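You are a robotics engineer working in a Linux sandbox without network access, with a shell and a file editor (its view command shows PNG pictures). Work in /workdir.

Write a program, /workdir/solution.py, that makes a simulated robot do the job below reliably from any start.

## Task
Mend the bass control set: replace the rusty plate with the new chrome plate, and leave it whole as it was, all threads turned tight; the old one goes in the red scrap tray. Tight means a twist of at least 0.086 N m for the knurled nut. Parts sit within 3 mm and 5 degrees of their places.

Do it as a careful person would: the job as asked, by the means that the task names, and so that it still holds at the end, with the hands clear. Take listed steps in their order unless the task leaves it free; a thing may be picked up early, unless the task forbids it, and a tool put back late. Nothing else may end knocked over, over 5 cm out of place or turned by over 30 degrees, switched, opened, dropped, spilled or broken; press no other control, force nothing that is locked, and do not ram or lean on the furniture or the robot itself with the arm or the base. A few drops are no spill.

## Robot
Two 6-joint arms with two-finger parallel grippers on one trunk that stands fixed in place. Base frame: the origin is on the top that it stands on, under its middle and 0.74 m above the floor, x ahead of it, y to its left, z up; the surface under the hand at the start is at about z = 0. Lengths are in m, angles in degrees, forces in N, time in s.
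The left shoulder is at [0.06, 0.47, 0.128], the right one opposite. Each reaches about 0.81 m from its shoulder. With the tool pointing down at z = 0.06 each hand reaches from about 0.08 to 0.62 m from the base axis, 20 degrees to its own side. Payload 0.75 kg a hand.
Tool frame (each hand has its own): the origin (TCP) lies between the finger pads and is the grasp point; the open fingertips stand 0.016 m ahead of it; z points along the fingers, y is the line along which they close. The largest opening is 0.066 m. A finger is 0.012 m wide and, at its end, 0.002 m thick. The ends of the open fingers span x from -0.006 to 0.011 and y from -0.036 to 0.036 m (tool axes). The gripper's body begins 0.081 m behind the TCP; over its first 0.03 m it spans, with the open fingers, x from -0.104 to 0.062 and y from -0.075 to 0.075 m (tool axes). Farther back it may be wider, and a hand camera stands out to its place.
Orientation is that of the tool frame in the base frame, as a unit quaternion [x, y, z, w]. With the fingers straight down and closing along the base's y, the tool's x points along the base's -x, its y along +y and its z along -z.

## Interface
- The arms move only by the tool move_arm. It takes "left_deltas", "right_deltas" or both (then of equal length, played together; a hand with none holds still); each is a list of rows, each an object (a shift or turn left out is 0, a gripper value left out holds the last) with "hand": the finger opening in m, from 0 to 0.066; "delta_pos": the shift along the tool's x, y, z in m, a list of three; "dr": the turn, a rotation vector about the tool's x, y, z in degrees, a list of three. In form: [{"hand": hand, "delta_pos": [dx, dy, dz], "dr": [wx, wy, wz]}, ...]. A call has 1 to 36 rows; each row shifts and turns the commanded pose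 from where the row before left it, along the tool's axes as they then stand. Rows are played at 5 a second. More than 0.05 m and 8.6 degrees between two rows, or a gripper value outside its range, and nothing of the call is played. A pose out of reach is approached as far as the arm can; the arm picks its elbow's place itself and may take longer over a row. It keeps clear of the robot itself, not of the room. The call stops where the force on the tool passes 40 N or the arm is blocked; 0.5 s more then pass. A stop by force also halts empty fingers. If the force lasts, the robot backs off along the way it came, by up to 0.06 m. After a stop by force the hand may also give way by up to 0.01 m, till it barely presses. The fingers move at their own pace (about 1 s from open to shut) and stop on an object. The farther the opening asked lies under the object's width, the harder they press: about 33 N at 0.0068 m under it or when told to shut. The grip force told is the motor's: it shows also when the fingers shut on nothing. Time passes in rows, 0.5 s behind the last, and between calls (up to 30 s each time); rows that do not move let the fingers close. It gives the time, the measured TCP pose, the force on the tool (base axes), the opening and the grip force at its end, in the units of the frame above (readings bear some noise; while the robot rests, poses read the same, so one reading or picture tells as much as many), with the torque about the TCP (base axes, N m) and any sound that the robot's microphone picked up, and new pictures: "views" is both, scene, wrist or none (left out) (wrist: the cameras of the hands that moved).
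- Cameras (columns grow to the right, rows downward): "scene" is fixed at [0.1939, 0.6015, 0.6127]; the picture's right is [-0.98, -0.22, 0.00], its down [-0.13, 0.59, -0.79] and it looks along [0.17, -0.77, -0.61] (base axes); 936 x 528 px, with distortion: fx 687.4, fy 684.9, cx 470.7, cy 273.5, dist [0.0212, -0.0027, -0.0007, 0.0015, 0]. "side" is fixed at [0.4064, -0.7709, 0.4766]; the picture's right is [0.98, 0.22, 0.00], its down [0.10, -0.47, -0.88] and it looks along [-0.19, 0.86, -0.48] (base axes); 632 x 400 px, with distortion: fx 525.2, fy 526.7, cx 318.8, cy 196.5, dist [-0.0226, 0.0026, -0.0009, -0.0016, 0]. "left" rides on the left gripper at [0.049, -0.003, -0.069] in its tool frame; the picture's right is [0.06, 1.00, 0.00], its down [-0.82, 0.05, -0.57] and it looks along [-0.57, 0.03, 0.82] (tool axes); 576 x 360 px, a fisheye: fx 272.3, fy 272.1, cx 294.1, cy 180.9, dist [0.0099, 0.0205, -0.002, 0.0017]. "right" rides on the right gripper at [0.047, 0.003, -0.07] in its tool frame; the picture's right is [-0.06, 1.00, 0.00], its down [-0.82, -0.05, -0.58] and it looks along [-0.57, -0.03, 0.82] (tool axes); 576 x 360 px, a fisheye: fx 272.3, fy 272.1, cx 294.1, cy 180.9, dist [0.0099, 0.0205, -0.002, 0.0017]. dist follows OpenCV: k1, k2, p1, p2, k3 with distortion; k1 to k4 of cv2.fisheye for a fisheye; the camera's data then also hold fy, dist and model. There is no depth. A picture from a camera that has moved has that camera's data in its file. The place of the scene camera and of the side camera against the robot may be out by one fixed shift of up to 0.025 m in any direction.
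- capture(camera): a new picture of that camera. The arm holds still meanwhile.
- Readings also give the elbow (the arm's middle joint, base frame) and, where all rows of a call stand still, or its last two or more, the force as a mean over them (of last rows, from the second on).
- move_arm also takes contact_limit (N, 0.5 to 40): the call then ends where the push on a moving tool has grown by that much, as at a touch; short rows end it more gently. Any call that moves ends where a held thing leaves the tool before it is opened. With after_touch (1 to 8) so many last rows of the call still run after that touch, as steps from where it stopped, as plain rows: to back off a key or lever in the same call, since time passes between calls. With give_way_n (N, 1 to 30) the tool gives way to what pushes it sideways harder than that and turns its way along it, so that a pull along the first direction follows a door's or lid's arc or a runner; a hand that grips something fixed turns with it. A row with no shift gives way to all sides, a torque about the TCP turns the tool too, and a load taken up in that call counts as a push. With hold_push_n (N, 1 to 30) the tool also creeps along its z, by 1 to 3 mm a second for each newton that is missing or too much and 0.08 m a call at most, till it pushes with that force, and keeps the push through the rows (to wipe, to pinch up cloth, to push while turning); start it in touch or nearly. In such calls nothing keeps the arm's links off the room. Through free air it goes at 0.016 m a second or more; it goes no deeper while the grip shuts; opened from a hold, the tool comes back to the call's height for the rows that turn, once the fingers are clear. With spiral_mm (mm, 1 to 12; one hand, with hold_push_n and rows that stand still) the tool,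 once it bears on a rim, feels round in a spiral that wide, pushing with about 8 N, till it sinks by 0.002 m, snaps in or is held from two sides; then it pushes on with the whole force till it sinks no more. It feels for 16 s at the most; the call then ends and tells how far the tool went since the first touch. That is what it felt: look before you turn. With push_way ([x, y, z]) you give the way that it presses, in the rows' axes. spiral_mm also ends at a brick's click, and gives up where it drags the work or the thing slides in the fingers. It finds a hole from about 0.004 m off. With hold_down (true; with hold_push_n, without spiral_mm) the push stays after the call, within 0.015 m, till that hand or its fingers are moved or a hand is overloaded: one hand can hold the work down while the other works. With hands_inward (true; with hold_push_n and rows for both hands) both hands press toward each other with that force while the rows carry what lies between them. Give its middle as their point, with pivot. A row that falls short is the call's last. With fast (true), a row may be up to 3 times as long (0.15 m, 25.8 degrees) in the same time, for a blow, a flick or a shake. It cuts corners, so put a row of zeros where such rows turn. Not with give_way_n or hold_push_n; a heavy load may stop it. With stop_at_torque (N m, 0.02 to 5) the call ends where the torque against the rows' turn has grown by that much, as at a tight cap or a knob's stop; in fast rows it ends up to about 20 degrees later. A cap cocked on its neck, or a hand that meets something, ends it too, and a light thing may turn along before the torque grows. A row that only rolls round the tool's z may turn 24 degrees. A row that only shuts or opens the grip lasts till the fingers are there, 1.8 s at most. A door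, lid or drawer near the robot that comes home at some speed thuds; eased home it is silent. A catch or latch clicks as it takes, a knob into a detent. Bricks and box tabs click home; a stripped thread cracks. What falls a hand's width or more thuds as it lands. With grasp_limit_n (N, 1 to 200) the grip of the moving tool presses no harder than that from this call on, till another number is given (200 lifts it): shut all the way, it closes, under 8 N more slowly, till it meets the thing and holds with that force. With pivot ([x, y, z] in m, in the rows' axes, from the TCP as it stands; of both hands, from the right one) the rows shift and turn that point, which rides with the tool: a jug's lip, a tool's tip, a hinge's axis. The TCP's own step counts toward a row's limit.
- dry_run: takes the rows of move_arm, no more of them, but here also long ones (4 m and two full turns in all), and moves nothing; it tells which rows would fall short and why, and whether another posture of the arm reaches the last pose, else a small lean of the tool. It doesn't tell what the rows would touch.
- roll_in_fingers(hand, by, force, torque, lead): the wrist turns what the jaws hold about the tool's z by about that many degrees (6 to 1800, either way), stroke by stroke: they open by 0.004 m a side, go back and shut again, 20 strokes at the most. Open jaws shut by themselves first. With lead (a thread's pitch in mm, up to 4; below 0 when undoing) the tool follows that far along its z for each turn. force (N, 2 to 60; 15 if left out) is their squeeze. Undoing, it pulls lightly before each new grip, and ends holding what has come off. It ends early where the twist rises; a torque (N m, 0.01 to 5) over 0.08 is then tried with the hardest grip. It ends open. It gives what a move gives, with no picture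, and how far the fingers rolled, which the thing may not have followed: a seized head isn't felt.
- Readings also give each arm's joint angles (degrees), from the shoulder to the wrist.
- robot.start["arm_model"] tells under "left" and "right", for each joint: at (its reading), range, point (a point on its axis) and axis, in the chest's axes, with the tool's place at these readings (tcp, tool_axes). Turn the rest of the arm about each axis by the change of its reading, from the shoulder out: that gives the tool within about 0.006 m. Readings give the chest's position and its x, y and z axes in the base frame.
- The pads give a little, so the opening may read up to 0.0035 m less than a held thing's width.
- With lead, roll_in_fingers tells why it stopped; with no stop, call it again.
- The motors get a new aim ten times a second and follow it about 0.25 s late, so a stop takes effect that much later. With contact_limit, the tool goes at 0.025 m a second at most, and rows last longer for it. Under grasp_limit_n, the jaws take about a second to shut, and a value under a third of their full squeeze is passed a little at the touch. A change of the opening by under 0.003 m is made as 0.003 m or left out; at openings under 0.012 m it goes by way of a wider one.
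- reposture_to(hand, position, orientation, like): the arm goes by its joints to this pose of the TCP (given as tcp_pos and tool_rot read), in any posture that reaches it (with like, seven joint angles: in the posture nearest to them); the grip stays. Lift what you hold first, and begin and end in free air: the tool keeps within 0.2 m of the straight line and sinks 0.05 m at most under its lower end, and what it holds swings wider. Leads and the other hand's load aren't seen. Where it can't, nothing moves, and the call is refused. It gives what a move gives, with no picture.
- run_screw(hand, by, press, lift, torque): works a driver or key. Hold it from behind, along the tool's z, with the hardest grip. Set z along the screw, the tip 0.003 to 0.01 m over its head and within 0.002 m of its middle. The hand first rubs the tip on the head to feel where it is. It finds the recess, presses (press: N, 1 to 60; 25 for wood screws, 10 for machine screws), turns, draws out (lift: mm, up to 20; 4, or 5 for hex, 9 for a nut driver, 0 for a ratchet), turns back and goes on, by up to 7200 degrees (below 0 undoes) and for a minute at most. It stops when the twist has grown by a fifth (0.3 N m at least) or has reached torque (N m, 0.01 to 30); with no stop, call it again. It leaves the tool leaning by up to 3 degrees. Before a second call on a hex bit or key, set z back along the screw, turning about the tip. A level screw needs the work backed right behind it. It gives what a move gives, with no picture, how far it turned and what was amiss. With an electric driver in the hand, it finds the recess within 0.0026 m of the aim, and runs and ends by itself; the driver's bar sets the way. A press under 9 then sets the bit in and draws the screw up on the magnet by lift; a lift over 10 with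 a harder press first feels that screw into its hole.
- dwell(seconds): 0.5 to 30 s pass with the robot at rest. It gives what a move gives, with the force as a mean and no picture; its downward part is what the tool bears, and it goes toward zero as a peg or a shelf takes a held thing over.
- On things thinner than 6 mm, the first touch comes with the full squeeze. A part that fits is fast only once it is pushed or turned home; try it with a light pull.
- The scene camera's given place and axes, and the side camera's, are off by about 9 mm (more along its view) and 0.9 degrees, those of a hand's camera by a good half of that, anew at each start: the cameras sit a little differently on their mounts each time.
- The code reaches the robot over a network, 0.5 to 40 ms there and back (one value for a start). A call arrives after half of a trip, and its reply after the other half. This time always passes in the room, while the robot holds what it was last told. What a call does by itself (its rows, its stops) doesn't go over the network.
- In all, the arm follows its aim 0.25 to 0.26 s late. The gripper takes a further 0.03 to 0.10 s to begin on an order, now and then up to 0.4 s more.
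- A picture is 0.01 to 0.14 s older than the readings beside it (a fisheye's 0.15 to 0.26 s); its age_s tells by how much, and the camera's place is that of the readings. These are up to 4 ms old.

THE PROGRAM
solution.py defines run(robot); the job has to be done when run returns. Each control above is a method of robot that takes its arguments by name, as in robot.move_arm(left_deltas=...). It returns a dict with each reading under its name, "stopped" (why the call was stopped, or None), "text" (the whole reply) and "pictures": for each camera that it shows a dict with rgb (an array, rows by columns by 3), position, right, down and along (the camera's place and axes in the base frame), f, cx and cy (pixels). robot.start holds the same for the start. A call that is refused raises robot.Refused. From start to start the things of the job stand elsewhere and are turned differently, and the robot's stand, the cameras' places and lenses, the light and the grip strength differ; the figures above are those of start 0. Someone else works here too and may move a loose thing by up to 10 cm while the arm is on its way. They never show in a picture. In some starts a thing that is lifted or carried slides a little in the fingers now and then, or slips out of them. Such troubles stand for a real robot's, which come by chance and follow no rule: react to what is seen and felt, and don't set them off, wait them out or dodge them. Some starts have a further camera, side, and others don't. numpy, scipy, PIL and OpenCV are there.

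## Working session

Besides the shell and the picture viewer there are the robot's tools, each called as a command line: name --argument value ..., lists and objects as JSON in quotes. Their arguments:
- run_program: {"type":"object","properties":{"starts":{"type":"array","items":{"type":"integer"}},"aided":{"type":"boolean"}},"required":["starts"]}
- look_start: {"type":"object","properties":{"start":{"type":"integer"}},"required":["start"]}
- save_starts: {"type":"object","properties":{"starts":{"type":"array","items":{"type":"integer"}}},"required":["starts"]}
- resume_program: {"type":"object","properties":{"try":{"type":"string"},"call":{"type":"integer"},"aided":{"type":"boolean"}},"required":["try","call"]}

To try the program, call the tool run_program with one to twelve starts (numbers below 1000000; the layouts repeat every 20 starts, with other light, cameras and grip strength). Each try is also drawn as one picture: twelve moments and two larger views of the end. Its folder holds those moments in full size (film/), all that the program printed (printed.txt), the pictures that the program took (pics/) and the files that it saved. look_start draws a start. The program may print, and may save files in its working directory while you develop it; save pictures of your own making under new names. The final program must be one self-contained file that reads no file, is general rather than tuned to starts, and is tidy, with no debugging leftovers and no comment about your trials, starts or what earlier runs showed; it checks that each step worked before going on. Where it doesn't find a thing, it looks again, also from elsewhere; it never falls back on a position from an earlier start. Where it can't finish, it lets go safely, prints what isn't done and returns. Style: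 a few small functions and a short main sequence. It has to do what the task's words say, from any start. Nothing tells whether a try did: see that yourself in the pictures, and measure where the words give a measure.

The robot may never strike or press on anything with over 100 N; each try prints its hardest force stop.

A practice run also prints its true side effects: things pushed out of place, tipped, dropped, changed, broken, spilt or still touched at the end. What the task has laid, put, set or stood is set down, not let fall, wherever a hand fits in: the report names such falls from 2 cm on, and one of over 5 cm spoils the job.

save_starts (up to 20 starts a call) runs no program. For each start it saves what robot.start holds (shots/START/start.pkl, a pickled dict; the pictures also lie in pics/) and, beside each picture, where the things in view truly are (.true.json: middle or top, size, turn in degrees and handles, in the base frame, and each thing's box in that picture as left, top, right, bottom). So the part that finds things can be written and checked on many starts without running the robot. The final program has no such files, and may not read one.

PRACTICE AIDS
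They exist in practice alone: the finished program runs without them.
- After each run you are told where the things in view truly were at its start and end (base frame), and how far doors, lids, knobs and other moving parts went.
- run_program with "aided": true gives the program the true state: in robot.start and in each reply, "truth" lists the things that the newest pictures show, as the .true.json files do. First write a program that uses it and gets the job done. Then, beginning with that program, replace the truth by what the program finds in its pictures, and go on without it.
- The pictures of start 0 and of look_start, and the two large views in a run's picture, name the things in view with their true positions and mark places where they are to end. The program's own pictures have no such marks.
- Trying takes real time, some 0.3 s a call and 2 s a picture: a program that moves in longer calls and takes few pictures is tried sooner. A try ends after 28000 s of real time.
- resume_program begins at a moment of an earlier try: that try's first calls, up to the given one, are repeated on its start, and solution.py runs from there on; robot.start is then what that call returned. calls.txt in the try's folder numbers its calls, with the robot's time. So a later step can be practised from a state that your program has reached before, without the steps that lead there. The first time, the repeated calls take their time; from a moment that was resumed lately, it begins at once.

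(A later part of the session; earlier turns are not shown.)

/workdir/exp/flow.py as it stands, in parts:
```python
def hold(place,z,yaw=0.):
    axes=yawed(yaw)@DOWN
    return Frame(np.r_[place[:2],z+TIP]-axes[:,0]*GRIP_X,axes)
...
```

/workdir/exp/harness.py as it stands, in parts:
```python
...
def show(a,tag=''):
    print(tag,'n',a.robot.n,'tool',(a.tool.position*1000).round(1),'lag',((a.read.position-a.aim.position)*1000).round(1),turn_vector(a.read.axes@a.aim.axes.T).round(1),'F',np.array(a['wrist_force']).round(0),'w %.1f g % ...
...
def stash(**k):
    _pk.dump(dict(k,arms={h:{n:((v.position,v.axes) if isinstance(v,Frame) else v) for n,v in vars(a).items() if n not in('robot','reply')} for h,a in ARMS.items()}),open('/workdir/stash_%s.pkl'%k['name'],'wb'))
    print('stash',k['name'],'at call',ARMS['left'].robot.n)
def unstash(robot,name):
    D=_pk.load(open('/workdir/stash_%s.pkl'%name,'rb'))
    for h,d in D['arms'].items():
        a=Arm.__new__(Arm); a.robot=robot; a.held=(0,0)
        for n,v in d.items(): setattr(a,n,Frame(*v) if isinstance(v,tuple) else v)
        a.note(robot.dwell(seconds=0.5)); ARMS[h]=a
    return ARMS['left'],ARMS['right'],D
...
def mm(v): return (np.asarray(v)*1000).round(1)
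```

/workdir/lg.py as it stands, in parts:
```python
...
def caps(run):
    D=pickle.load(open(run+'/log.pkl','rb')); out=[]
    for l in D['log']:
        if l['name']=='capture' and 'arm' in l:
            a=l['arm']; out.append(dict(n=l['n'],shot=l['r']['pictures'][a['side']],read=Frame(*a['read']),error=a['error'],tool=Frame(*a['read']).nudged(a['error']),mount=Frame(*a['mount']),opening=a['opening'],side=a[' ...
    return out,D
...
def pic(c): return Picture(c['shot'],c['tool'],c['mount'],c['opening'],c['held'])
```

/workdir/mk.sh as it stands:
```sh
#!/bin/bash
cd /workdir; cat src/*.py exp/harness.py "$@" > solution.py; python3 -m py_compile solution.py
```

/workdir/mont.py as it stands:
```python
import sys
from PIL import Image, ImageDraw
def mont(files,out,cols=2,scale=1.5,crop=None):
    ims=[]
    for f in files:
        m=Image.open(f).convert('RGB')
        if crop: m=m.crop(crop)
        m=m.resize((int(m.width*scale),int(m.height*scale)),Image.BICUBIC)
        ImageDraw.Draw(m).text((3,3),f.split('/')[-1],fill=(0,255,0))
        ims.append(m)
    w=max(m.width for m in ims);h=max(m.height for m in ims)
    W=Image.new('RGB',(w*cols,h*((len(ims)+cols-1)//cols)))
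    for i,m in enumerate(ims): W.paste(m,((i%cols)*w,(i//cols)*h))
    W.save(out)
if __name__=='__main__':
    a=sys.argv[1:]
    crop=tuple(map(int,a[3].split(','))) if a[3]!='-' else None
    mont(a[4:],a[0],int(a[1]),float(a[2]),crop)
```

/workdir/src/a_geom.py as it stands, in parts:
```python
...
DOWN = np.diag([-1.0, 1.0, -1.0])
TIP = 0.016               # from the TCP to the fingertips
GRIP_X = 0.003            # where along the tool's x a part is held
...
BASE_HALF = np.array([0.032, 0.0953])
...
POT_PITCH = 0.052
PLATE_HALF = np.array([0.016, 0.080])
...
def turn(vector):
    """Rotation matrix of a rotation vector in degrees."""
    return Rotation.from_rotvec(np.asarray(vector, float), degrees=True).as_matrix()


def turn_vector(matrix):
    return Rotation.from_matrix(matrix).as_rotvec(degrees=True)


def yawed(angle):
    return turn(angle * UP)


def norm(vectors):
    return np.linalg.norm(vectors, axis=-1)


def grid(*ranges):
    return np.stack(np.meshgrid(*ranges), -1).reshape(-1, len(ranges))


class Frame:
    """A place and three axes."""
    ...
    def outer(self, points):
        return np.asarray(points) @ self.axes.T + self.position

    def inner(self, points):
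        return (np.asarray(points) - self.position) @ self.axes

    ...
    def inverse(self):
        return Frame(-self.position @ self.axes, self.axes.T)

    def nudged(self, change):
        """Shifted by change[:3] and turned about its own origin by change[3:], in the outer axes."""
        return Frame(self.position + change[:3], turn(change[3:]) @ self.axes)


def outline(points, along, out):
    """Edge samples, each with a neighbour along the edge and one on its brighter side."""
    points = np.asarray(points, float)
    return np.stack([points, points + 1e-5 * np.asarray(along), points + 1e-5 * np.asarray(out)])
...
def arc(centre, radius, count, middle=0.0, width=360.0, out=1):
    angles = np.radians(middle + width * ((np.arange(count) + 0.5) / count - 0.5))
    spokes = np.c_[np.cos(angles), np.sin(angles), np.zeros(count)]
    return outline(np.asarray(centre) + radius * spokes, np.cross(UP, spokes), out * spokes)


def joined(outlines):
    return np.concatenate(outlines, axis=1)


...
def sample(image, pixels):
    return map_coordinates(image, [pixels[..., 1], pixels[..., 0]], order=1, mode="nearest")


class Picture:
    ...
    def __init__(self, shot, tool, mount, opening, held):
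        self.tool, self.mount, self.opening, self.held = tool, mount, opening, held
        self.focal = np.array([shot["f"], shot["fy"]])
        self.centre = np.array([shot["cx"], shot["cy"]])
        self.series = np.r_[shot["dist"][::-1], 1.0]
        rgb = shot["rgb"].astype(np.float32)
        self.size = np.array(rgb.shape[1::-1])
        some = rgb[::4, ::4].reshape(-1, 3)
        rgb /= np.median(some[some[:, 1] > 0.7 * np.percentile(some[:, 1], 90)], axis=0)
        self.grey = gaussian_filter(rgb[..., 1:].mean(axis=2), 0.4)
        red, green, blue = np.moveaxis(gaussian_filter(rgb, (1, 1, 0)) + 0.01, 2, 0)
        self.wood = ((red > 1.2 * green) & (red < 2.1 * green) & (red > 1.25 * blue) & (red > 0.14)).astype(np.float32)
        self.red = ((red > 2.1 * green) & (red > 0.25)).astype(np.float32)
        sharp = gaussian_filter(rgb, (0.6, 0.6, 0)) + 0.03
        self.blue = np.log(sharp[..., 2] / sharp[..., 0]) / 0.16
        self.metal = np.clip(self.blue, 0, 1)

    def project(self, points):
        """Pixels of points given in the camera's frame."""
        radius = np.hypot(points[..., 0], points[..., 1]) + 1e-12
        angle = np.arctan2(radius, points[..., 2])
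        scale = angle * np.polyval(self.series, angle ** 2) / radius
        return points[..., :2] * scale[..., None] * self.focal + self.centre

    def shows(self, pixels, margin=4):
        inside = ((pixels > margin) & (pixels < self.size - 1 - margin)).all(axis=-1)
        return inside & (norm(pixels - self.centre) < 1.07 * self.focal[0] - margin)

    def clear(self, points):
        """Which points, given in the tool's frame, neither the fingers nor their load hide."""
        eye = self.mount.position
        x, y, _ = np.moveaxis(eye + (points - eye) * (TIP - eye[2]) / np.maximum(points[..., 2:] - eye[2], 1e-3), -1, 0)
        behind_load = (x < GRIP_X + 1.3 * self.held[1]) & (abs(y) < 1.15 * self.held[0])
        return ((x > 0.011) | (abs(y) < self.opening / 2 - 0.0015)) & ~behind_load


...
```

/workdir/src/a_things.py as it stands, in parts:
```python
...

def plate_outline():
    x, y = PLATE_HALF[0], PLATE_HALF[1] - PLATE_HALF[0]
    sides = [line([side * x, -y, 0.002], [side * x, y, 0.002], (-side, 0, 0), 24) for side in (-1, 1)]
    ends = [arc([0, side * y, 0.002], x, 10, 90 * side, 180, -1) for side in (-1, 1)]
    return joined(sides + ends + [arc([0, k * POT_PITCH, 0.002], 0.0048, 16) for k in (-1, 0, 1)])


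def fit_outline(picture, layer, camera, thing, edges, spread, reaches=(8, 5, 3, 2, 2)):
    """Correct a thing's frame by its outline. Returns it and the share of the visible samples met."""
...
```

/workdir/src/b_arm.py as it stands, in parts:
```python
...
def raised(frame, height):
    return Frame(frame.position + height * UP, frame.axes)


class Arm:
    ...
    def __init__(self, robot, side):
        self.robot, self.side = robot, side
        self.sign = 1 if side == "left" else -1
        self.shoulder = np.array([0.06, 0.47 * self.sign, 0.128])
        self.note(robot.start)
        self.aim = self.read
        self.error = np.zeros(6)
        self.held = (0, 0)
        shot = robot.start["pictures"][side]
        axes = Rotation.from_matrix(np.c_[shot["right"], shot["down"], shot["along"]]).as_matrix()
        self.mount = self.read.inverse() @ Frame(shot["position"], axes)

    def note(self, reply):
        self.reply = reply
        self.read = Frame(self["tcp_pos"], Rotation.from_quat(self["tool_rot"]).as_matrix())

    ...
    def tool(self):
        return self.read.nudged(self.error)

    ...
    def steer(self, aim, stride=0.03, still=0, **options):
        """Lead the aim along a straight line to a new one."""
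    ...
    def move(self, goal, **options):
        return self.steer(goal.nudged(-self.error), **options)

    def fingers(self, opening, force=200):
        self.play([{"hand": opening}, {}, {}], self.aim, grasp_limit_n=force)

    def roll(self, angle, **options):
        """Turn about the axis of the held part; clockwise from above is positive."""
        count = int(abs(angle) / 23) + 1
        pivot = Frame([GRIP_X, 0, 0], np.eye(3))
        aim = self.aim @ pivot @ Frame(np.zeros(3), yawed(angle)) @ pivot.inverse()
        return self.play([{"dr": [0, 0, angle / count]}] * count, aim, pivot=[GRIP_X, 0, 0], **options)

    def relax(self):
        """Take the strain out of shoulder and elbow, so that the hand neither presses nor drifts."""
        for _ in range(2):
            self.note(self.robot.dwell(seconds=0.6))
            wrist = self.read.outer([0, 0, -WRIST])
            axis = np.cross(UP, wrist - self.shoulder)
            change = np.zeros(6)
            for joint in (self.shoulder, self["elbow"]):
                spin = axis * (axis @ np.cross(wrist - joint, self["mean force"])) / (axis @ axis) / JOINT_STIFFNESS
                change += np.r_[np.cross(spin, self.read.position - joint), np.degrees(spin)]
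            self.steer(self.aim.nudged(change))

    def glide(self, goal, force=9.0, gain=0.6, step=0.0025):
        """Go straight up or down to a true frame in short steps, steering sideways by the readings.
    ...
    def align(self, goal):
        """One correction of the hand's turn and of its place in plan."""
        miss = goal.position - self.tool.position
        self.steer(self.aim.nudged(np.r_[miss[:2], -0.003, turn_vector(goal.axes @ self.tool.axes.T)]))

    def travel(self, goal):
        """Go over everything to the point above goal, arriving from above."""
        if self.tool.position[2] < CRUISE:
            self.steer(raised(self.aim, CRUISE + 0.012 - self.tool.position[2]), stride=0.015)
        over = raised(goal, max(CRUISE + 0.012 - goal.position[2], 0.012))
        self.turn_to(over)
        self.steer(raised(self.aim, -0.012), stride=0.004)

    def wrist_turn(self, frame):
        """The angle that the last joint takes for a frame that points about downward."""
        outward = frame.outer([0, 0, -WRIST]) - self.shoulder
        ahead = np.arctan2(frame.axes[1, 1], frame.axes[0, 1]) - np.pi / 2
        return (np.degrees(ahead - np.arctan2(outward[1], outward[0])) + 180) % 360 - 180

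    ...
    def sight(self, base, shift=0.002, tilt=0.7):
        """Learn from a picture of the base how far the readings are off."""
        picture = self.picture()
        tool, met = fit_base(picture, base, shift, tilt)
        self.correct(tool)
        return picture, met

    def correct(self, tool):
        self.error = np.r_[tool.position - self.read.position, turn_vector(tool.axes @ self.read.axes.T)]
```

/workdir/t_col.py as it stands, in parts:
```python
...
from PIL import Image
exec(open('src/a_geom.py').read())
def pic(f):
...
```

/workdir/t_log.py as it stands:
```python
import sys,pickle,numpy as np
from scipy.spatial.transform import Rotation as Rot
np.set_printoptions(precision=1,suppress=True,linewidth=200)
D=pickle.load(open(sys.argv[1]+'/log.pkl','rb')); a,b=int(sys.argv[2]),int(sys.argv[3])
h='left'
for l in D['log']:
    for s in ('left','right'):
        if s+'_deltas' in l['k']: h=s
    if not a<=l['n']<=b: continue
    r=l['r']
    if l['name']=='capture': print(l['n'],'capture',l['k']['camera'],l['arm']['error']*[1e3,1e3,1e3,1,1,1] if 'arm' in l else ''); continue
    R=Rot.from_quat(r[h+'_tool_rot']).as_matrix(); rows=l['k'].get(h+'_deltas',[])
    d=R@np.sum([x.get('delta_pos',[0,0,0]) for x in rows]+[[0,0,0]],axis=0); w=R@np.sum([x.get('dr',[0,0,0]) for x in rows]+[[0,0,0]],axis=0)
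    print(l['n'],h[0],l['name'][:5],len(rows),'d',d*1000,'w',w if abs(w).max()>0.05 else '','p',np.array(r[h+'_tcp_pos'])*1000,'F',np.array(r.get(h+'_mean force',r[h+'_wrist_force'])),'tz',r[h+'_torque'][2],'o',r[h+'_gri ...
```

```bash
cd /workdir; python3 - <<'E'
s=open('src/a_things.py').read()
s=s.replace('''def plate_outline():''','''# How a thing looks from above: the picture layer that it shows in, the height of that face, its half
# size, the radius of its corners, its holes along y, and the width of the border that differs from it.
Kind = namedtuple("Kind", "name layer height half corner holes border")
BASE = Kind("control set", "wood", 0.015, BASE_HALF, 0.003, (), 0.015)
TRAY = Kind("scrap tray", "red", 0.024, (0.0425, 0.105), 0.012, (), 0.015)
RUSTY = Kind("rusty plate", "wood", 0.002, PLATE_HALF, 0.016, (), 0.008)
CHROME = Kind("chrome plate", "metal", 0.020, PLATE_HALF, 0.016, (-POT_PITCH, 0, POT_PITCH), 0.012)
NUT = Kind("nut", "metal", 0.006, (0.0083, 0.0083), 0.0083, (0,), 0.004)
KNOB = Kind("knob", "black", 0.010, (0.010, 0.010), 0.010, (), 0.007)


def plan_view(pictures, layer, points):
    """Per point: 1 where the pictures show the layer, -1 where they don't, 0 where it is hidden."""
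    votes = count = 0
    for picture in pictures:
        local = picture.tool.inner(points)
        pixels = picture.project(picture.mount.inner(local))
        seen = picture.shows(pixels) & picture.clear(local)
        votes, count = votes + seen * (2 * sample(getattr(picture, layer), pixels) - 1), count + seen
    return (votes / np.maximum(count, 1)).astype(np.float32)


def outside(kind, points):
    """How far points in a thing's own frame lie outside its outline, seen from above."""
    beyond = abs(points[..., :2]) - kind.half + kind.corner
    return norm(np.maximum(beyond, 0)) + np.minimum(beyond.max(axis=-1), 0) - kind.corner


def find(pictures, kind, near, radius, avoid=()):
    """The best match of a kind within radius of a place: its frame on the table, and a score up to 1."""
    cell = 0.0008 if kind.half[1] < 0.02 else 0.002
    reach = int((norm(kind.half) + kind.border) / cell) + 1
    steps = cell * np.arange(-reach - int(radius / cell), reach + int(radius / cell) + 1)
    points = grid(steps + near[0], steps + near[1], [kind.height]).reshape(len(steps), -1, 3)
    field = plan_view(pictures, kind.layer, points)
    allowed = norm(points[..., :2] - near[:2]) <= radius
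    for place in avoid:
        allowed &= norm(points[..., :2] - place[:2]) > 0.012
    steps = cell * np.arange(-reach, reach + 1)
    best = None, -1
    for yaw in np.arange(-90, 90, 4 if kind.half[0] != kind.half[1] else 180) if kind.half[0] != kind.half[1] else [0]:
        local = grid(steps, steps, [0]).reshape(len(steps), -1, 3) @ yawed(yaw)
        distance = outside(kind, local)
        to_hole = np.min([norm(local - [0, y, 0]) for y in kind.holes] + [np.ones_like(distance)], axis=0)
        zones = [(1, (distance < 0) & (to_hole > 0.0052)), (-1, (distance > cell) & (distance < kind.border)),
                 (-1, to_hole < 0.004)]
        means = [sign * cv2.filter2D(field, -1, zone / zone.sum()) for sign, zone in zones if zone.any()]
        scores = np.where(allowed, (np.min(means, axis=0) + np.mean(means[:2], axis=0)) / 2, -1)
        if scores.max() > best[1]:
            best = Frame(points.reshape(-1, 3)[scores.argmax()] * [1, 1, 0], yawed(yaw)), scores.max()
    return best


def nut_outline():
    return joined([arc([0, 0, 0.006], 0.0083, 24, out=-1), arc([0, 0, 0.006], 0.005, 24)])


def plate_outline():''')
s=s.replace("np.arange(-90, 90, 4 if kind.half[0] != kind.half[1] else 180) if kind.half[0] != kind.half[1] else [0]","range(-88, 90, 4) if kind.half[0] != kind.half[1] else [0]")
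open('src/a_things.py','w').write(s)
s=open('src/a_geom.py').read()
s=s.replace("        self.metal = np.clip(self.blue, 0, 1)\n","        self.metal = np.clip(self.blue, 0, 1)\n        self.black = ((green < 0.33) & (red < 1.2 * green)).astype(np.float32)\n")
open('src/a_geom.py','w').write(s)
s=open('src/b_arm.py').read()
s=s.replace("        self.held = (0, 0)\n","        self.sag = np.zeros(6)\n        self.held = (0, 0)\n")
s=s.replace("return self.steer(goal.nudged(-self.error), **options)","return self.steer(goal.nudged(-self.error).nudged(-self.sag), **options)")
s=s.replace('''            self.steer(self.aim.nudged(change))
''','''            self.steer(self.aim.nudged(change))
        self.sag = self.read.beyond(self.aim)
''')
s=s.replace("self.error = np.r_[tool.position - self.read.position, turn_vector(tool.axes @ self.read.axes.T)]","self.error = tool.beyond(self.read)")
open('src/b_arm.py','w').write(s)
s=open('src/a_geom.py').read()
s=s.replace('''turn(change[3:]) @ self.axes)
''','''turn(change[3:]) @ self.axes)

    def beyond(self, other):
        """The change that nudges another frame to this one."""
        return np.r_[self.position - other.position, turn_vector(self.axes @ other.axes.T)]
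''')
open('src/a_geom.py','w').write(s)
s=open('exp/harness.py').read()
s=s.replace("a.held=(0,0)","a.held=(0,0); a.sag=np.zeros(6)")
open('exp/harness.py','w').write(s)
E
cat > t_nut.py <<'E'
from lg import *
import time
C,D=caps('runs/016_start4'); ims=[]
for c in C:
    if c['n'] not in (351,476,602,432,558,90,169,228): continue
    p=pic(c)
    for K in (NUT,KNOB):
        t=time.time(); F,s=find([p],K,np.array([0.19,0.06]),0.1); print(c['n'],K.name,F.position*1e3,round(s,2),round(time.time()-t,2),end=' ')
        if K is NUT:
            G,q=fit_outline(p,np.clip(p.blue,-1.5,1.2),p.tool@p.mount,F,nut_outline(),[.002,.002,1e-5,.01,.01,.01],(4,3,2)); print(G.position*1e3,round(q,2),end='')
        print()
C,D=caps('runs/017_start4')
for c in C:
    p=pic(c)
    for K in (BASE,TRAY,CHROME):
        t=time.time(); F,s=find([p],K,np.array([0.28,0.1]),0.3); print(c['n'],K.name,F.position*1e3,turn_vector(F.axes)[2].round(),round(s,2),round(time.time()-t,2),end=' | ')
    print()
E
python3 t_nut.py
```

```text
90 nut [174.8  80.    0. ] 0.11 0.04 [175.67  80.79   0.  ] 0.06
90 knob [158.8 109.6   0. ] 0.87 0.05 
169 nut [176.4  26.4   0. ] 0.1 0.04 [177.86  27.01   0.  ] 0.02
169 knob [158.8  57.6   0. ] 0.87 0.04 
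228 nut [207.6 -29.6   0. ] 0.1 0.03 [209.72 -29.27   0.  ] 0.21
228 knob [174.   56.8   0. ] 0.71 0.03 
351 nut [201.2 109.6   0. ] 0.32 0.03 [201.42 109.68  -0.  ] 0.94
351 knob [156.4 110.4   0. ] 0.45 0.03 
432 nut [202.8 110.4   0. ] 0.65 0.03 [203.03 110.16  -0.  ] 0.73
432 knob [174.   59.2   0. ] 0.68 0.03 
476 nut [202.  110.4   0. ] 0.47 0.03 [201.72 110.43  -0.  ] 0.98
476 knob [173.2  57.6   0. ] 0.7 0.03 
558 nut [202.8  58.4   0. ] 0.66 0.03 [202.33  58.22  -0.  ] 0.75
558 knob [176.4  57.6   0. ] 0.7 0.03 
602 nut [201.2 111.2   0. ] 0.53 0.03 [201.22 111.4   -0.  ] 0.85
602 knob [156.4 106.4   0. ] 0.63 0.03 
134 control set [252.  66.   0.] -4.0 0.89 0.75 | 134 scrap tray [222. -94.   0.] 80.0 0.47 0.92 | 134 chrome plate [302. 304.   0.] 48.0 0.16 0.91 | 
137 control set [270.  82.   0.] 0.0 0.61 0.74 | 137 scrap tray [178. 214.   0.] 4.0 0.13 0.8 | 137 chrome plate [306. 298.   0.] 60.0 0.24 0.88 | 
154 control set [266. 106.   0.] 8.0 0.4 0.7 | 154 scrap tray [340. 162.   0.] -4.0 0.12 0.8 | 154 chrome plate [312. 140.   0.] -4.0 0.12 0.89 | 
160 control set [276.  94.   0.] 0.0 0.33 0.74 | 160 scrap tray [332. 160.   0.] -4.0 0.13 0.82 | 160 chrome plate [234. 138.   0.] 0.0 0.12 0.92 | 
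175 control set [266.  92.   0.] 0.0 0.34 0.8 | 175 scrap tray [200. 182.   0.] 0.0 0.12 0.83 | 175 chrome plate [226. 160.   0.] 4.0 0.12 0.9 | 
179 control set [270. -90.   0.] -88.0 0.31 0.73 | 179 scrap tray [380. -50.   0.] -8.0 0.34 0.79 | 179 chrome plate [270.  28.   0.] -4.0 0.12 0.88 | 
198 control set [304. -60.   0.] 4.0 0.25 0.7 | 198 scrap tray [370. -54.   0.] -8.0 0.23 0.79 | 198 chrome plate [346. -36.   0.] -12.0 0.12 0.88 | 
217 control set [294. -42.   0.] 0.0 0.38 0.73 | 217 scrap tray [380. -50.   0.] -16.0 0.39 0.78 | 217 chrome plate [260.  36.   0.] -4.0 0.12 0.89 | 
223 control set [264.  58.   0.] 0.0 0.72 0.76 | 223 scrap tray [ 234. -148.    0.] -4.0 0.32 0.84 | 223 chrome plate [292. 286.   0.] 60.0 0.29 0.9 | 
226 control set [522.  52.   0.] -40.0 0.16 0.76 | 226 scrap tray [376. 136.   0.] 60.0 0.13 0.86 | 226 chrome plate [292. 286.   0.] 60.0 0.58 0.88 | 
229 control set [546.  52.   0.] -52.0 0.17 0.73 | 229 scrap tray [366. 154.   0.] 60.0 0.13 0.78 | 229 chrome plate [292. 286.   0.] 60.0 0.55 0.88 | 
```

```bash
cd /workdir; python3 - <<'E'
s=open('src/a_geom.py').read()
s=s.replace('''        self.blue = np.log(sharp[..., 2] / sharp[..., 0]) / 0.16
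        self.metal = np.clip(self.blue, 0, 1)
''','''        self.blue = np.clip(np.log(sharp[..., 2] / sharp[..., 0]) / 0.16, -1.5, 1.2)
        self.metal = np.clip(2.5 * self.blue - 0.5, 0, 1)
''')
open('src/a_geom.py','w').write(s)
E
cat > exp/m11.py <<'E'
def look_nut(a,near):
    p=a.picture(); F,s=find([p],NUT,near,0.015); G,q=fit_outline(p,p.blue,p.tool@p.mount,F,nut_outline(),[.002,.002,1e-5,.01,.01,.01],(4,3,2)); print('nut',mm(G.position),round(s,2),round(q,2)); return G.position
def nut_hand(a,H):
    p=a.picture(); G,q=fit_outline(p,p.blue,p.mount,H,nut_outline(),[.003,.001,1e-5,.01,.01,.01]); print('hand',mm(G.position),round(q,2)); return G
def tz(a): a.note(a.robot.dwell(seconds=0.5)); return a['torque'][2]
def main(robot):
    L,R,D=unstash(robot,'hover'); base=Frame(D['base'],np.eye(3)); a=L; a.aim=a.read; a.held=(0,0)
    a.relax(); a.fingers(0.042); a.glide(raised(a.tool,0.03)); a.fingers(0.03)
    spot=np.array([0.201,0.108,0]); pot=base.outer([0,0.052,0])
    g=hold(spot,0); a.travel(g); print(a.sight(base)[1]); spot=look_nut(a,spot); g=hold(spot,0); a.align(g); a.glide(raised(g,0.03)); spot=look_nut(a,spot); g=hold(spot,0)
    a.glide(raised(g,0.005)); a.glide(raised(g,-0.006),force=7,step=0.0015,gain=0.3); show(a,'touch'); a.relax(); show(a,'relaxed')
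    a.error[2]+=TIP-a.tool.position[2]
    H=a.tool.inverse()@Frame(spot,np.eye(3)); print(mm(H.position)); a.fingers(0); show(a,'grip'); H=nut_hand(a,H); a.held=NUT.half
    a.glide(raised(a.tool,0.01)); H=nut_hand(a,H)
    g=Frame(pot+[0,0,0.041],np.eye(3))@Frame(H.position,DOWN).inverse(); a.travel(g); print(a.sight(base)[1],a.error*[1e3,1e3,1e3,1,1,1]); H=nut_hand(a,H)
    g=Frame(pot+[0,0,0.041],np.eye(3))@Frame(H.position,DOWN).inverse(); a.align(g); print(a.glide(raised(g,0.018)),a.glide(raised(g,-0.006),force=7.5,step=0.002)); show(a,'seat')
    print(mm(a.tool.outer(H.position)-pot)); a.picture()
    stash(name='seat',base=base.position,H=H.position)
    for i in range(11):
        ang=a.wrist_turn(a.tool)+135
        ok=a.roll(ang,stop_at_torque=0.08); t=a['torque'][2]
        print(i,round(ang),ok,mm(a.tool.outer([GRIP_X,0,TIP])-pot),a['gripper_width'],a['joint angles'][6],np.array(a['wrist_force']).round(0),t)
        if i in(0,2) or not ok: a.picture()
        if not ok: break
        if i==0: a.relax()
        a.fingers(0.028); a.roll(-270)
        miss=pot-a.tool.outer([GRIP_X,0,TIP]); a.steer(a.aim.nudged(np.r_[0.5*miss[:2],-0.0004,0,0,0])); a.fingers(0,15)
    stash(name='down',base=base.position)
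E
./mk.sh exp/flow.py exp/m11.py
```

```text
(no output)
```

resume_program --try "runs/018_start4" --call 943 --aided true

```text
start 4: the program ran to its end; ended at 961 s after 137 calls; force stops 0; side effects: none; picture: runs/019_start4/film.png
truly, at the start (base frame, m): chrome plate middle [0.296, 0.291, 0.019], turned -29.0 degrees; knurled nut middle [0.266, 0.112, 0.039], turned -90.0 degrees; dome knob middle [0.266, 0.112, 0.053], turned -90.0 degrees; knurled nut middle [0.266, 0.06, 0.039], turned -90.0 degrees; dome knob middle [0.266, 0.06, 0.053], turned -90.0 degrees; knurled nut middle [0.266, 0.008, 0.039], turned -90.0 degrees; dome knob middle [0.266, 0.008, 0.053], turned -90.0 degrees; rusty plate middle [0.266, 0.06, 0.035], turned -90.0 degrees; red scrap tray top [0.298, -0.105, 0.004], turned 82.0 degrees; scrap tray middle [0.298, -0.105, 0.014], turned 82.0 degrees; plate rest middle [0.296, 0.291, 0.009], turned -119.0 degrees; leaflet middle [0.549, 0.128, 0.133], turned -90.0 degrees; keeper bar middle [0.306, -0.38, 0.018], turned -90.0 degrees; keeper bar middle [0.251, -0.38, 0.018], turned -90.0 degrees; ribbed board middle [0.251, -0.38, 0.007], turned -90.0 degrees; ferrite bar middle [0.196, -0.38, 0.018], turned -90.0 degrees
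truly, at the end (base frame, m): chrome plate middle [0.266, 0.06, 0.035], turned -90.0 degrees; knurled nut middle [0.266, 0.112, 0.039], turned 30.0 degrees; dome knob middle [0.157, 0.109, 0.009], turned -90.0 degrees; knurled nut middle [0.2, 0.057, 0.003], turned -158.0 degrees; dome knob middle [0.154, 0.067, 0.009], turned -106.0 degrees; knurled nut middle [0.201, 0.005, 0.003], turned -159.0 degrees; dome knob middle [0.172, 0.056, 0.01], turned 132.0 degrees; rusty plate middle [0.298, -0.103, 0.029], turned -96.0 degrees; red scrap tray top [0.299, -0.104, 0.004], turned 82.0 degrees; keeper bar middle [0.251, -0.38, 0.018], turned -90.0 degrees; keeper bar middle [0.306, -0.38, 0.018], turned -90.0 degrees; ferrite bar middle [0.196, -0.38, 0.018], turned -90.0 degrees; ribbed board middle [0.251, -0.38, 0.007], turned -90.0 degrees; plate rest middle [0.296, 0.291, 0.009], turned -119.0 degrees; scrap tray middle [0.299, -0.104, 0.014], turned 82.0 degrees; leaflet middle [0.549, 0.128, 0.133], turned -90.0 degrees
[4 0 0]
nut [200.5 110.6  -0. ] 0.63 0.77
nut [200.6 109.8  -0. ] 0.41 0.67
touch n 57 tool [203.1 109.1  15.9] lag [-1.9 -5.   2.4] [-0.8 -0.  -0.3] F [-0.  2. 12.] w 30.4 g 1 
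relaxed n 61 tool [203.3 108.1  16. ] lag [-4.7  1.  -8.3] [ 0.6  0.6 -0.2] F [ 0.  1. -2.] w 29.9 g 0 
[ 2.8  1.9 16. ]
grip n 62 tool [203.7 107.8  16.5] lag [-4.3  0.7 -7.8] [ 0.5  0.5 -0.2] F [1. 3. 0.] w 14.8 g 33 
hand [ 3.1  0.3 16. ] 0.56
hand [ 3.1 -0.4 16. ] 0.42
[17 21 28] [-2.81 -8.68  2.33 -1.76 -0.96  5.8 ]
hand [ 3.9 -0.1 16. ] 0.4
True False
seat n 93 tool [270.1 112.   62.9] lag [-1.3 -4.   1.7] [-0.9 -0.1 -0.4] F [ 1. -1.  8.] w 14.8 g 33 
[ 0.2 -0.1 47. ]
stash seat at call 94
0 194 True [ 0.9 -0.  43.8] 0.0148 -139.7 [ 6. -6.  5.] 0.14
1 270 True [ 1.7 -0.5 41.7] 0.0151 -140.3 [ 6. -9.  0.] 0.08
2 270 True [ 1.  -0.3 43.3] 0.0151 -140.9 [ 4. -7. -0.] 0.1
3 270 True [ 0.9 -0.1 43.1] 0.0151 -140.2 [ 3. -7. -0.] 0.15
4 270 True [ 1.2 -0.1 43. ] 0.0151 -140.0 [ 5. -8. -1.] 0.17
5 270 True [ 1.8 -0.4 43.1] 0.0151 -140.3 [ 5. -8.  2.] 0.13
6 270 True [ 3.4 -0.6 42.6] 0.0148 -140.1 [ 5. -8. -4.] 0.18
   [136 move_arm] stopped in row 8 (left hand): the held thing left the tool; the commanded pose is now the measured one
7 270 False [ 0.8  3.7 44.3] 0.0081 -43.5 [-1.  1. -1.] -0.02
stash down at call 137
```

```bash
cd /workdir; python3 t_log.py runs/019_start4 82 110 | cut -c1-150; python3 mont.py pics/m1.png 5 2.4 220,40,370,190 $(ls runs/019_start4/pics/*_left.png | tail -10)
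```

```text
82 l move_ 1 d [-0.  -0.2 -2.5] w  p [273.2 120.6  85.9] F [ 0.6 -0.8  4.5] tz -0.11 o 0.0148
83 l move_ 1 d [-0.3  0.  -2.5] w  p [273.1 120.6  83.5] F [1.9 0.  3.5] tz -0.1 o 0.0148
84 l move_ 1 d [-0.2  0.  -2.5] w  p [273.1 120.7  81.4] F [ 0.8 -0.8  4.2] tz -0.08 o 0.0148
85 l move_ 1 d [-0.2 -0.  -2.5] w  p [272.5 121.7  78. ] F [ 2.6 -0.9  2.4] tz -0.08 o 0.0148
86 l move_ 1 d [ 0.1 -0.6 -2.5] w  p [273.  120.9  76. ] F [1.  0.1 3.5] tz -0.13 o 0.0148
87 l move_ 1 d [-0.2 -0.1 -2.5] w  p [273.2 120.5  73.8] F [ 1.5 -0.8  3.3] tz -0.05 o 0.0148
88 l move_ 1 d [-0.3  0.1 -1.2] w  p [273.  120.7  72.4] F [1.7 0.3 3.6] tz -0.09 o 0.0148
89 l move_ 1 d [-0.1 -0.  -4. ] w  p [272.8 121.   68.9] F [1.3 0.6 3.7] tz -0.09 o 0.0148
90 l move_ 1 d [-0.  -0.2 -4. ] w  p [273.5 120.1  64.8] F [ 0.6 -0.6  3.7] tz -0.09 o 0.0148
91 l move_ 1 d [-0.4  0.4 -2. ] w  p [272.9 120.6  62.6] F [ 1.7 -0.7  3.5] tz -0.08 o 0.0148
92 l move_ 1 d [-0.1  0.1 -2. ] w  p [272.9 120.8  61. ] F [ 1.5 -0.6  3.8] tz -0.09 o 0.0148
93 l move_ 1 d [-0.1 -0.1 -2. ] w  p [272.9 120.7  60.6] F [ 1.4 -0.9  7.7] tz -0.1 o 0.0148
94 capture left [-2.8 -8.7  2.3 -1.8 -1.   5.8]
95 l move_ 9 d [0. 0. 0.] w [  -3.2    6.8 -194.3] p [266.8 121.3  57.5] F [ 5.5 -6.4  5.1] tz 0.14 o 0.0148
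96 capture left [-2.8 -8.7  2.3 -1.8 -1.   5.8]
97 l dwell 0 d [0. 0. 0.] w  p [266.8 121.3  57.5] F [ 4.1 -6.1  5.8] tz 0.19 o 0.0148
98 l move_ 1 d [ 2.  -3.3  5.1] w [-0.8 -0.5  0. ] p [266.7 121.2  57.5] F [ 0.7 -1.2  0.9] tz 0.15 o 0.0148
99 l dwell 0 d [0. 0. 0.] w  p [266.7 121.2  57.5] F [ 1.5 -2.1  1.1] tz 0.13 o 0.0148
100 l move_ 1 d [ 0.5 -0.8  0.9] w [-0.2 -0.1  0. ] p [266.7 121.2  57.5] F [ 0.6 -2.1 -1.1] tz 0.13 o 0.0148
101 l move_ 3 d [0. 0. 0.] w  p [266.7 120.7  57.4] F [ 0.7 -1.4 -1.2] tz 0.13 o 0.0278
102 l move_ 12 d [0. 0. 0.] w [  4.1  -7.  269.9] p [269.2 119.1  57.3] F [ 4.6 -7.7 -2.3] tz -0.09 o 0.0278
103 l move_ 1 d [ 0.2  2.3 -0.4] w  p [268.4 120.8  55.7] F [ 5.1 -9.9 -1.3] tz -0.03 o 0.0278
104 l move_ 3 d [0. 0. 0.] w  p [269.5 122.1  55.9] F [ 4.3 -7.8 -0.8] tz -0.11 o 0.0151
105 l move_ 12 d [0. 0. 0.] w [  -4.     8.4 -270. ] p [267.6 120.9  55.4] F [ 5.7 -9.2  0.5] tz 0.08 o 0.0151
106 l move_ 3 d [0. 0. 0.] w  p [267.6 120.9  55.7] F [ 5.4 -9.5 -2.2] tz 0.08 o 0.0281
107 l move_ 12 d [0. 0. 0.] w [  3.5  -8.  269.9] p [269.9 121.9  56.9] F [ 3.8 -6.5 -1.9] tz -0.07 o 0.0281
108 l move_ 1 d [-0.1  0.9 -0.4] w  p [269.9 122.3  56.4] F [ 4.4 -9.4 -0.6] tz -0.11 o 0.0281
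109 l move_ 3 d [0. 0. 0.] w  p [269.8 123.4  55.3] F [ 4.2 -6.9 -0.9] tz -0.04 o 0.0151
110 l move_ 12 d [0. 0. 0.] w [  -4.2    7.3 -270.1] p [266.9 121.2  57. ] F [ 3.7 -6.9 -0.5] tz 0.1 o 0.0151
```

View /workdir/pics/m1.png

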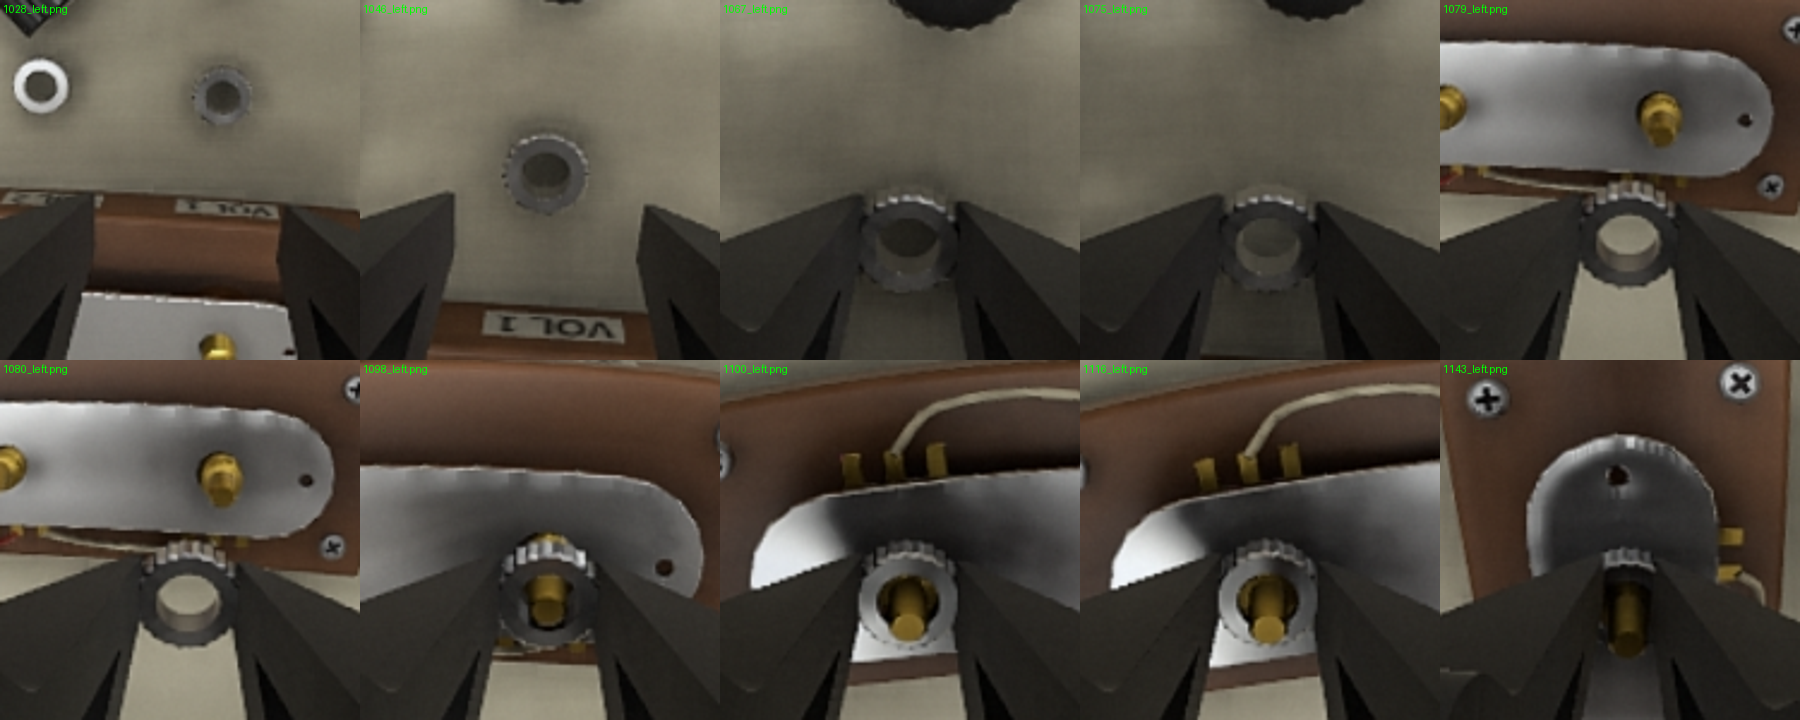

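```bash
cd /workdir; cat > exp/m12.py <<'E'
def tz(a,n=4):
    v=[]
    for _ in range(n): a.note(a.robot.dwell(seconds=0.5)); v.append(a['torque'][2])
    return np.mean(v),np.std(v)
def main(robot):
    L,R,D=unstash(robot,'seat'); base=Frame(D['base'],np.eye(3)); a=L; pot=base.outer([0,0.052,0]); a.error[2]=0.0008
    tip=lambda: a.tool.outer([GRIP_X,0,TIP])-pot
    a.roll(a.wrist_turn(a.tool)+135); print(mm(tip())); a.relax(); a.fingers(0.026); a.roll(-270)
    a.glide(Frame(a.tool.position-tip()+[0,0,0.038],a.tool.axes),step=0.0015); print(mm(tip()))
    for i in range(11):
        a.fingers(0,15); t0=mm(tip())
        ok=a.roll(a.wrist_turn(a.tool)%360+135,stop_at_torque=0.08); t=a['torque'][2]
        print(i,ok,t0,mm(tip()),a['gripper_width'],a['joint angles'][6],np.array(a['wrist_force']).round(0),t)
        if not ok: break
        a.fingers(0.026); a.roll(-270)
        a.steer(a.aim.nudged(np.r_[0.6*([0,0,0.038]-tip()),0,0,0]))
    a.picture(); stash(name='down',base=base.position)
    a.fingers(0.026); a.roll(-60); a.roll(10); print('free',tz(a)); a.roll(4); print('free',tz(a)); a.fingers(0); print(a.reply['text'])
    for i in range(14):
        a.roll(4); print(i,a['joint angles'][6],turn_vector(a.read.axes@a.aim.axes.T)[2].round(2),a['gripper_width'],np.array(tz(a)).round(3))
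    a.fingers(0.026); a.roll(10); a.fingers(0)
    for i in range(12):
        a.roll(-4); print(i,a['joint angles'][6],turn_vector(a.read.axes@a.aim.axes.T)[2].round(2),a['gripper_width'],np.array(tz(a,2)).round(3))
E
./mk.sh exp/flow.py exp/m12.py
```

```text
(no output)
```

resume_program --try "runs/019_start4" --call 1037 --aided true

```text
start 4: the program crashed; ended at 1102 s after 177 calls; force stops 0; side effects: none; picture: runs/020_start4/film.png
truly, at the start (base frame, m): chrome plate middle [0.296, 0.291, 0.019], turned -29.0 degrees; knurled nut middle [0.266, 0.112, 0.039], turned -90.0 degrees; dome knob middle [0.266, 0.112, 0.053], turned -90.0 degrees; knurled nut middle [0.266, 0.06, 0.039], turned -90.0 degrees; dome knob middle [0.266, 0.06, 0.053], turned -90.0 degrees; knurled nut middle [0.266, 0.008, 0.039], turned -90.0 degrees; dome knob middle [0.266, 0.008, 0.053], turned -90.0 degrees; rusty plate middle [0.266, 0.06, 0.035], turned -90.0 degrees; red scrap tray top [0.298, -0.105, 0.004], turned 82.0 degrees; scrap tray middle [0.298, -0.105, 0.014], turned 82.0 degrees; plate rest middle [0.296, 0.291, 0.009], turned -119.0 degrees; leaflet middle [0.549, 0.128, 0.133], turned -90.0 degrees; keeper bar middle [0.306, -0.38, 0.018], turned -90.0 degrees; keeper bar middle [0.251, -0.38, 0.018], turned -90.0 degrees; ribbed board middle [0.251, -0.38, 0.007], turned -90.0 degrees; ferrite bar middle [0.196, -0.38, 0.018], turned -90.0 degrees
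truly, at the end (base frame, m): chrome plate middle [0.266, 0.06, 0.035], turned -90.0 degrees; knurled nut middle [0.266, 0.112, 0.039], turned 116.0 degrees; dome knob middle [0.157, 0.109, 0.009], turned -90.0 degrees; knurled nut middle [0.2, 0.057, 0.003], turned -158.0 degrees; dome knob middle [0.154, 0.067, 0.009], turned -106.0 degrees; knurled nut middle [0.201, 0.005, 0.003], turned -159.0 degrees; dome knob middle [0.172, 0.056, 0.01], turned 132.0 degrees; rusty plate middle [0.298, -0.103, 0.029], turned -96.0 degrees; red scrap tray top [0.299, -0.104, 0.004], turned 82.0 degrees; keeper bar middle [0.251, -0.38, 0.018], turned -90.0 degrees; keeper bar middle [0.306, -0.38, 0.018], turned -90.0 degrees; plate rest middle [0.296, 0.291, 0.009], turned -119.0 degrees; ferrite bar middle [0.196, -0.38, 0.018], turned -90.0 degrees; ribbed board middle [0.251, -0.38, 0.007], turned -90.0 degrees; scrap tray middle [0.299, -0.104, 0.014], turned 82.0 degrees; leaflet middle [0.549, 0.128, 0.133], turned -90.0 degrees
ed one
8 False [ 0.5  1.2 37.2] [12.2  1.7 42.1] 0.0 45.8 [ 3. -4.  0.] -0.1
stash down at call 55
free (np.float64(0.075), np.float64(0.020615528128088305))
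free (np.float64(0.085), np.float64(0.015))
time: 994.6
left_tcp_pos: [0.2839, 0.1296, 0.0538]
left_tool_rot: [-0.296, 0.955, 0.009, 0.003]
left_wrist_force: [-0.2, 2.8, -2.3]
left_mean force: [0.06, 2.2, -1.8]
left_torque: [0.09, 0.12, 0.1]
left_gripper_width: 0.0
left_grasp_force: 25.9
left_joint angles: [57.0, 17.4, 0.0, 101.0, -0.8, 62.5, 91.8]
left_elbow: [0.14, 0.347, 0.3961]
right_tcp_pos: [0.2508, -0.2764, 0.1653]
right_tool_rot: [0.05, 0.997, 0.032, -0.058]
right_wrist_force: [1.5, 0.5, -0.6]
right_mean force: [0.02, 0.29, 0.18]
right_torque: [0.0, -0.01, 0.0]
right_gripper_width: 0.042
right_grasp_force: 0.1
right_joint angles: [40.1, -13.7, 0.0, 117.3, 7.4, 78.9, 44.2]
right_elbow: [0.05, -0.4791, 0.4339]
left joints allow a turn about the tool's z of: [260.0, -80.0]
chest position: [-0.0001, -0.0001, 0.128]
chest axes: [[1.0, 0.0, 0.0], [0.0, 1.0, 0.0], [0.0, 0.0, 1.0]]
0 88.4 1.03 0.0 [0.14 0.03]
1 84.1 0.78 0.0 [0.13 0.03]
2 80.3 1.02 0.0 [0.13 0.02]
3 76.3 0.95 0.0 [0.12 0.02]
4 72.0 0.54 0.0 [0.06 0.04]
5 68.3 0.97 0.0 [0.14 0.01]
6 64.2 0.6 0.0 [0.13 0.02]
7 60.1 0.58 0.0 [0.08 0.01]
8 56.1 0.68 0.0 [0.09 0.02]
9 52.3 0.67 0.0 [0.09 0.01]
10 48.5 0.89 0.0 [0.13 0.  ]
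11 44.2 0.51 0.0 [0.06 0.03]
12 40.0 0.34 0.0 [0.08 0.02]
13 36.1 0.5 0.0 [0.14 0.01]
0 29.4 -0.91 0.0026 [-0.12  0.01]
1 33.5 -0.9 0.0023 [-0.09  0.01]
   [148 move_arm] stopped in row 1 (left hand): the held thing left the tool; the commanded pose is now the measured one
2 37.5 0.0 0.0 [-0.07  0.01]
3 41.0 -0.63 0.0 [-0.14  0.02]
4 45.5 -0.01 0.0 [-0.09  0.04]
5 49.1 -0.44 0.0 [-0.07  0.01]
6 53.0 -0.54 0.0 [-0.14  0.  ]
7 57.4 -0.18 0.0 [-0.1   0.01]
8 60.9 -0.52 0.0 [-0.11  0.01]
9 64.9 -0.5 0.0 [-0.08  0.  ]
10 68.7 -0.71 0.0 [-0.12  0.01]
11 73.3 -0.09 0.0 [-0.04  0.01]
Traceback (most recent call last):
  File "solution.py", line 551, in run
    finally: _pk.dump(dict(log=LOG,start=dict(robot.start)),open('log.pkl','wb'))
             ~~~~~~~~^^^^^^^^^^^^^^^^^^^^^^^^^^^^^^^^^^^^^^^^^^^^^^^^^^^^^^^^^^^^
_pickle.PicklingError: Can't pickle <class '<run_path>.Frame'>: import of module '<run_path>' failed
```

```bash
cd /workdir; head -16 runs/020_start4/printed.txt; python3 mont.py pics/m1.png 2 2 120,0,470,250 $(ls runs/020_start4/pics/*_left.png | tail -2); tail -n +1040 runs/020_start4/calls.txt | head -50 | cut -c1-200
```

```text
[ 1.1 -0.1 41. ]
[ 0.3 -0.7 38. ]
0 True [ 0.3 -0.2 37.9] [ 0.7 -0.1 38.4] 0.0151 -140.1 [  5. -11.   0.] 0.12
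1 True [ 0.7  0.7 38.2] [-0.1 -0.1 39. ] 0.0151 -140.5 [ 4. -7.  2.] 0.08
2 True [ 0.4  0.8 37.8] [-0.1 -0.  38.6] 0.0151 -140.0 [ 3. -5. -0.] 0.11
3 True [ 0.8  1.6 37.1] [ 0.2 -0.4 38.8] 0.0151 -139.8 [  4. -10.  -0.] 0.1
4 True [ 0.6  0.9 38.2] [ 0.2 -0.2 38.8] 0.0151 -140.7 [ 3. -7.  1.] 0.14
5 True [ 0.5  0.6 38. ] [ 0.1 -0.1 38. ] 0.0151 -140.7 [ 4. -9.  0.] 0.08
6 True [ 0.4  0.4 37.8] [ 0.6  0.  38.9] 0.0151 -140.2 [  4. -10.   2.] 0.07
7 True [ 0.5  1.1 37.8] [ 5.1 -0.9 38.2] 0.0157 -140.4 [  9. -14.   0.] 0.27
   [54 move_arm] stopped in row 4 (left hand): the held thing left the tool; the commanded pose is now the measured one
8 False [ 0.5  1.2 37.2] [12.2  1.7 42.1] 0.0 45.8 [ 3. -4.  0.] -0.1
stash down at call 55
free (np.float64(0.075), np.float64(0.020615528128088305))
free (np.float64(0.085), np.float64(0.015))
time: 994.6
1040 875.4 s move_arm
1041 876.6 s dwell
1042 877.4 s move_arm
1043 878.5 s dwell
1044 879.3 s move_arm
1045 880.6 s move_arm
1046 883.6 s move_arm
1047 884.4 s move_arm
1048 885.1 s move_arm
1049 885.8 s move_arm
1050 887.6 s move_arm
1051 891.7 s move_arm
1052 893.1 s move_arm
1053 896.0 s move_arm
1054 896.8 s move_arm
1055 898.5 s move_arm
1056 902.7 s move_arm
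1057 904.0 s move_arm
1058 907.0 s move_arm
1059 907.7 s move_arm
1060 909.5 s move_arm
1061 913.6 s move_arm
1062 915.0 s move_arm
1063 917.9 s move_arm
1064 918.7 s move_arm
1065 920.4 s move_arm
1066 924.6 s move_arm
1067 925.9 s move_arm
1068 928.9 s move_arm
1069 929.6 s move_arm
1070 931.6 s move_arm
1071 936.1 s move_arm
1072 937.5 s move_arm
1073 940.4 s move_arm
1074 941.2 s move_arm
1075 942.9 s move_arm
1076 947.9 s move_arm
1077 949.2 s move_arm
1078 952.2 s move_arm
1079 952.9 s move_arm
1080 954.9 s move_arm
1081 960.2 s move_arm
1082 961.6 s move_arm
1083 964.5 s move_arm
1084 965.3 s move_arm
1085 967.0 s move_arm
1086 970.8 s move_arm
1087 972.1 s move_arm
1088 975.0 s move_arm
1089 975.8 s move_arm
```

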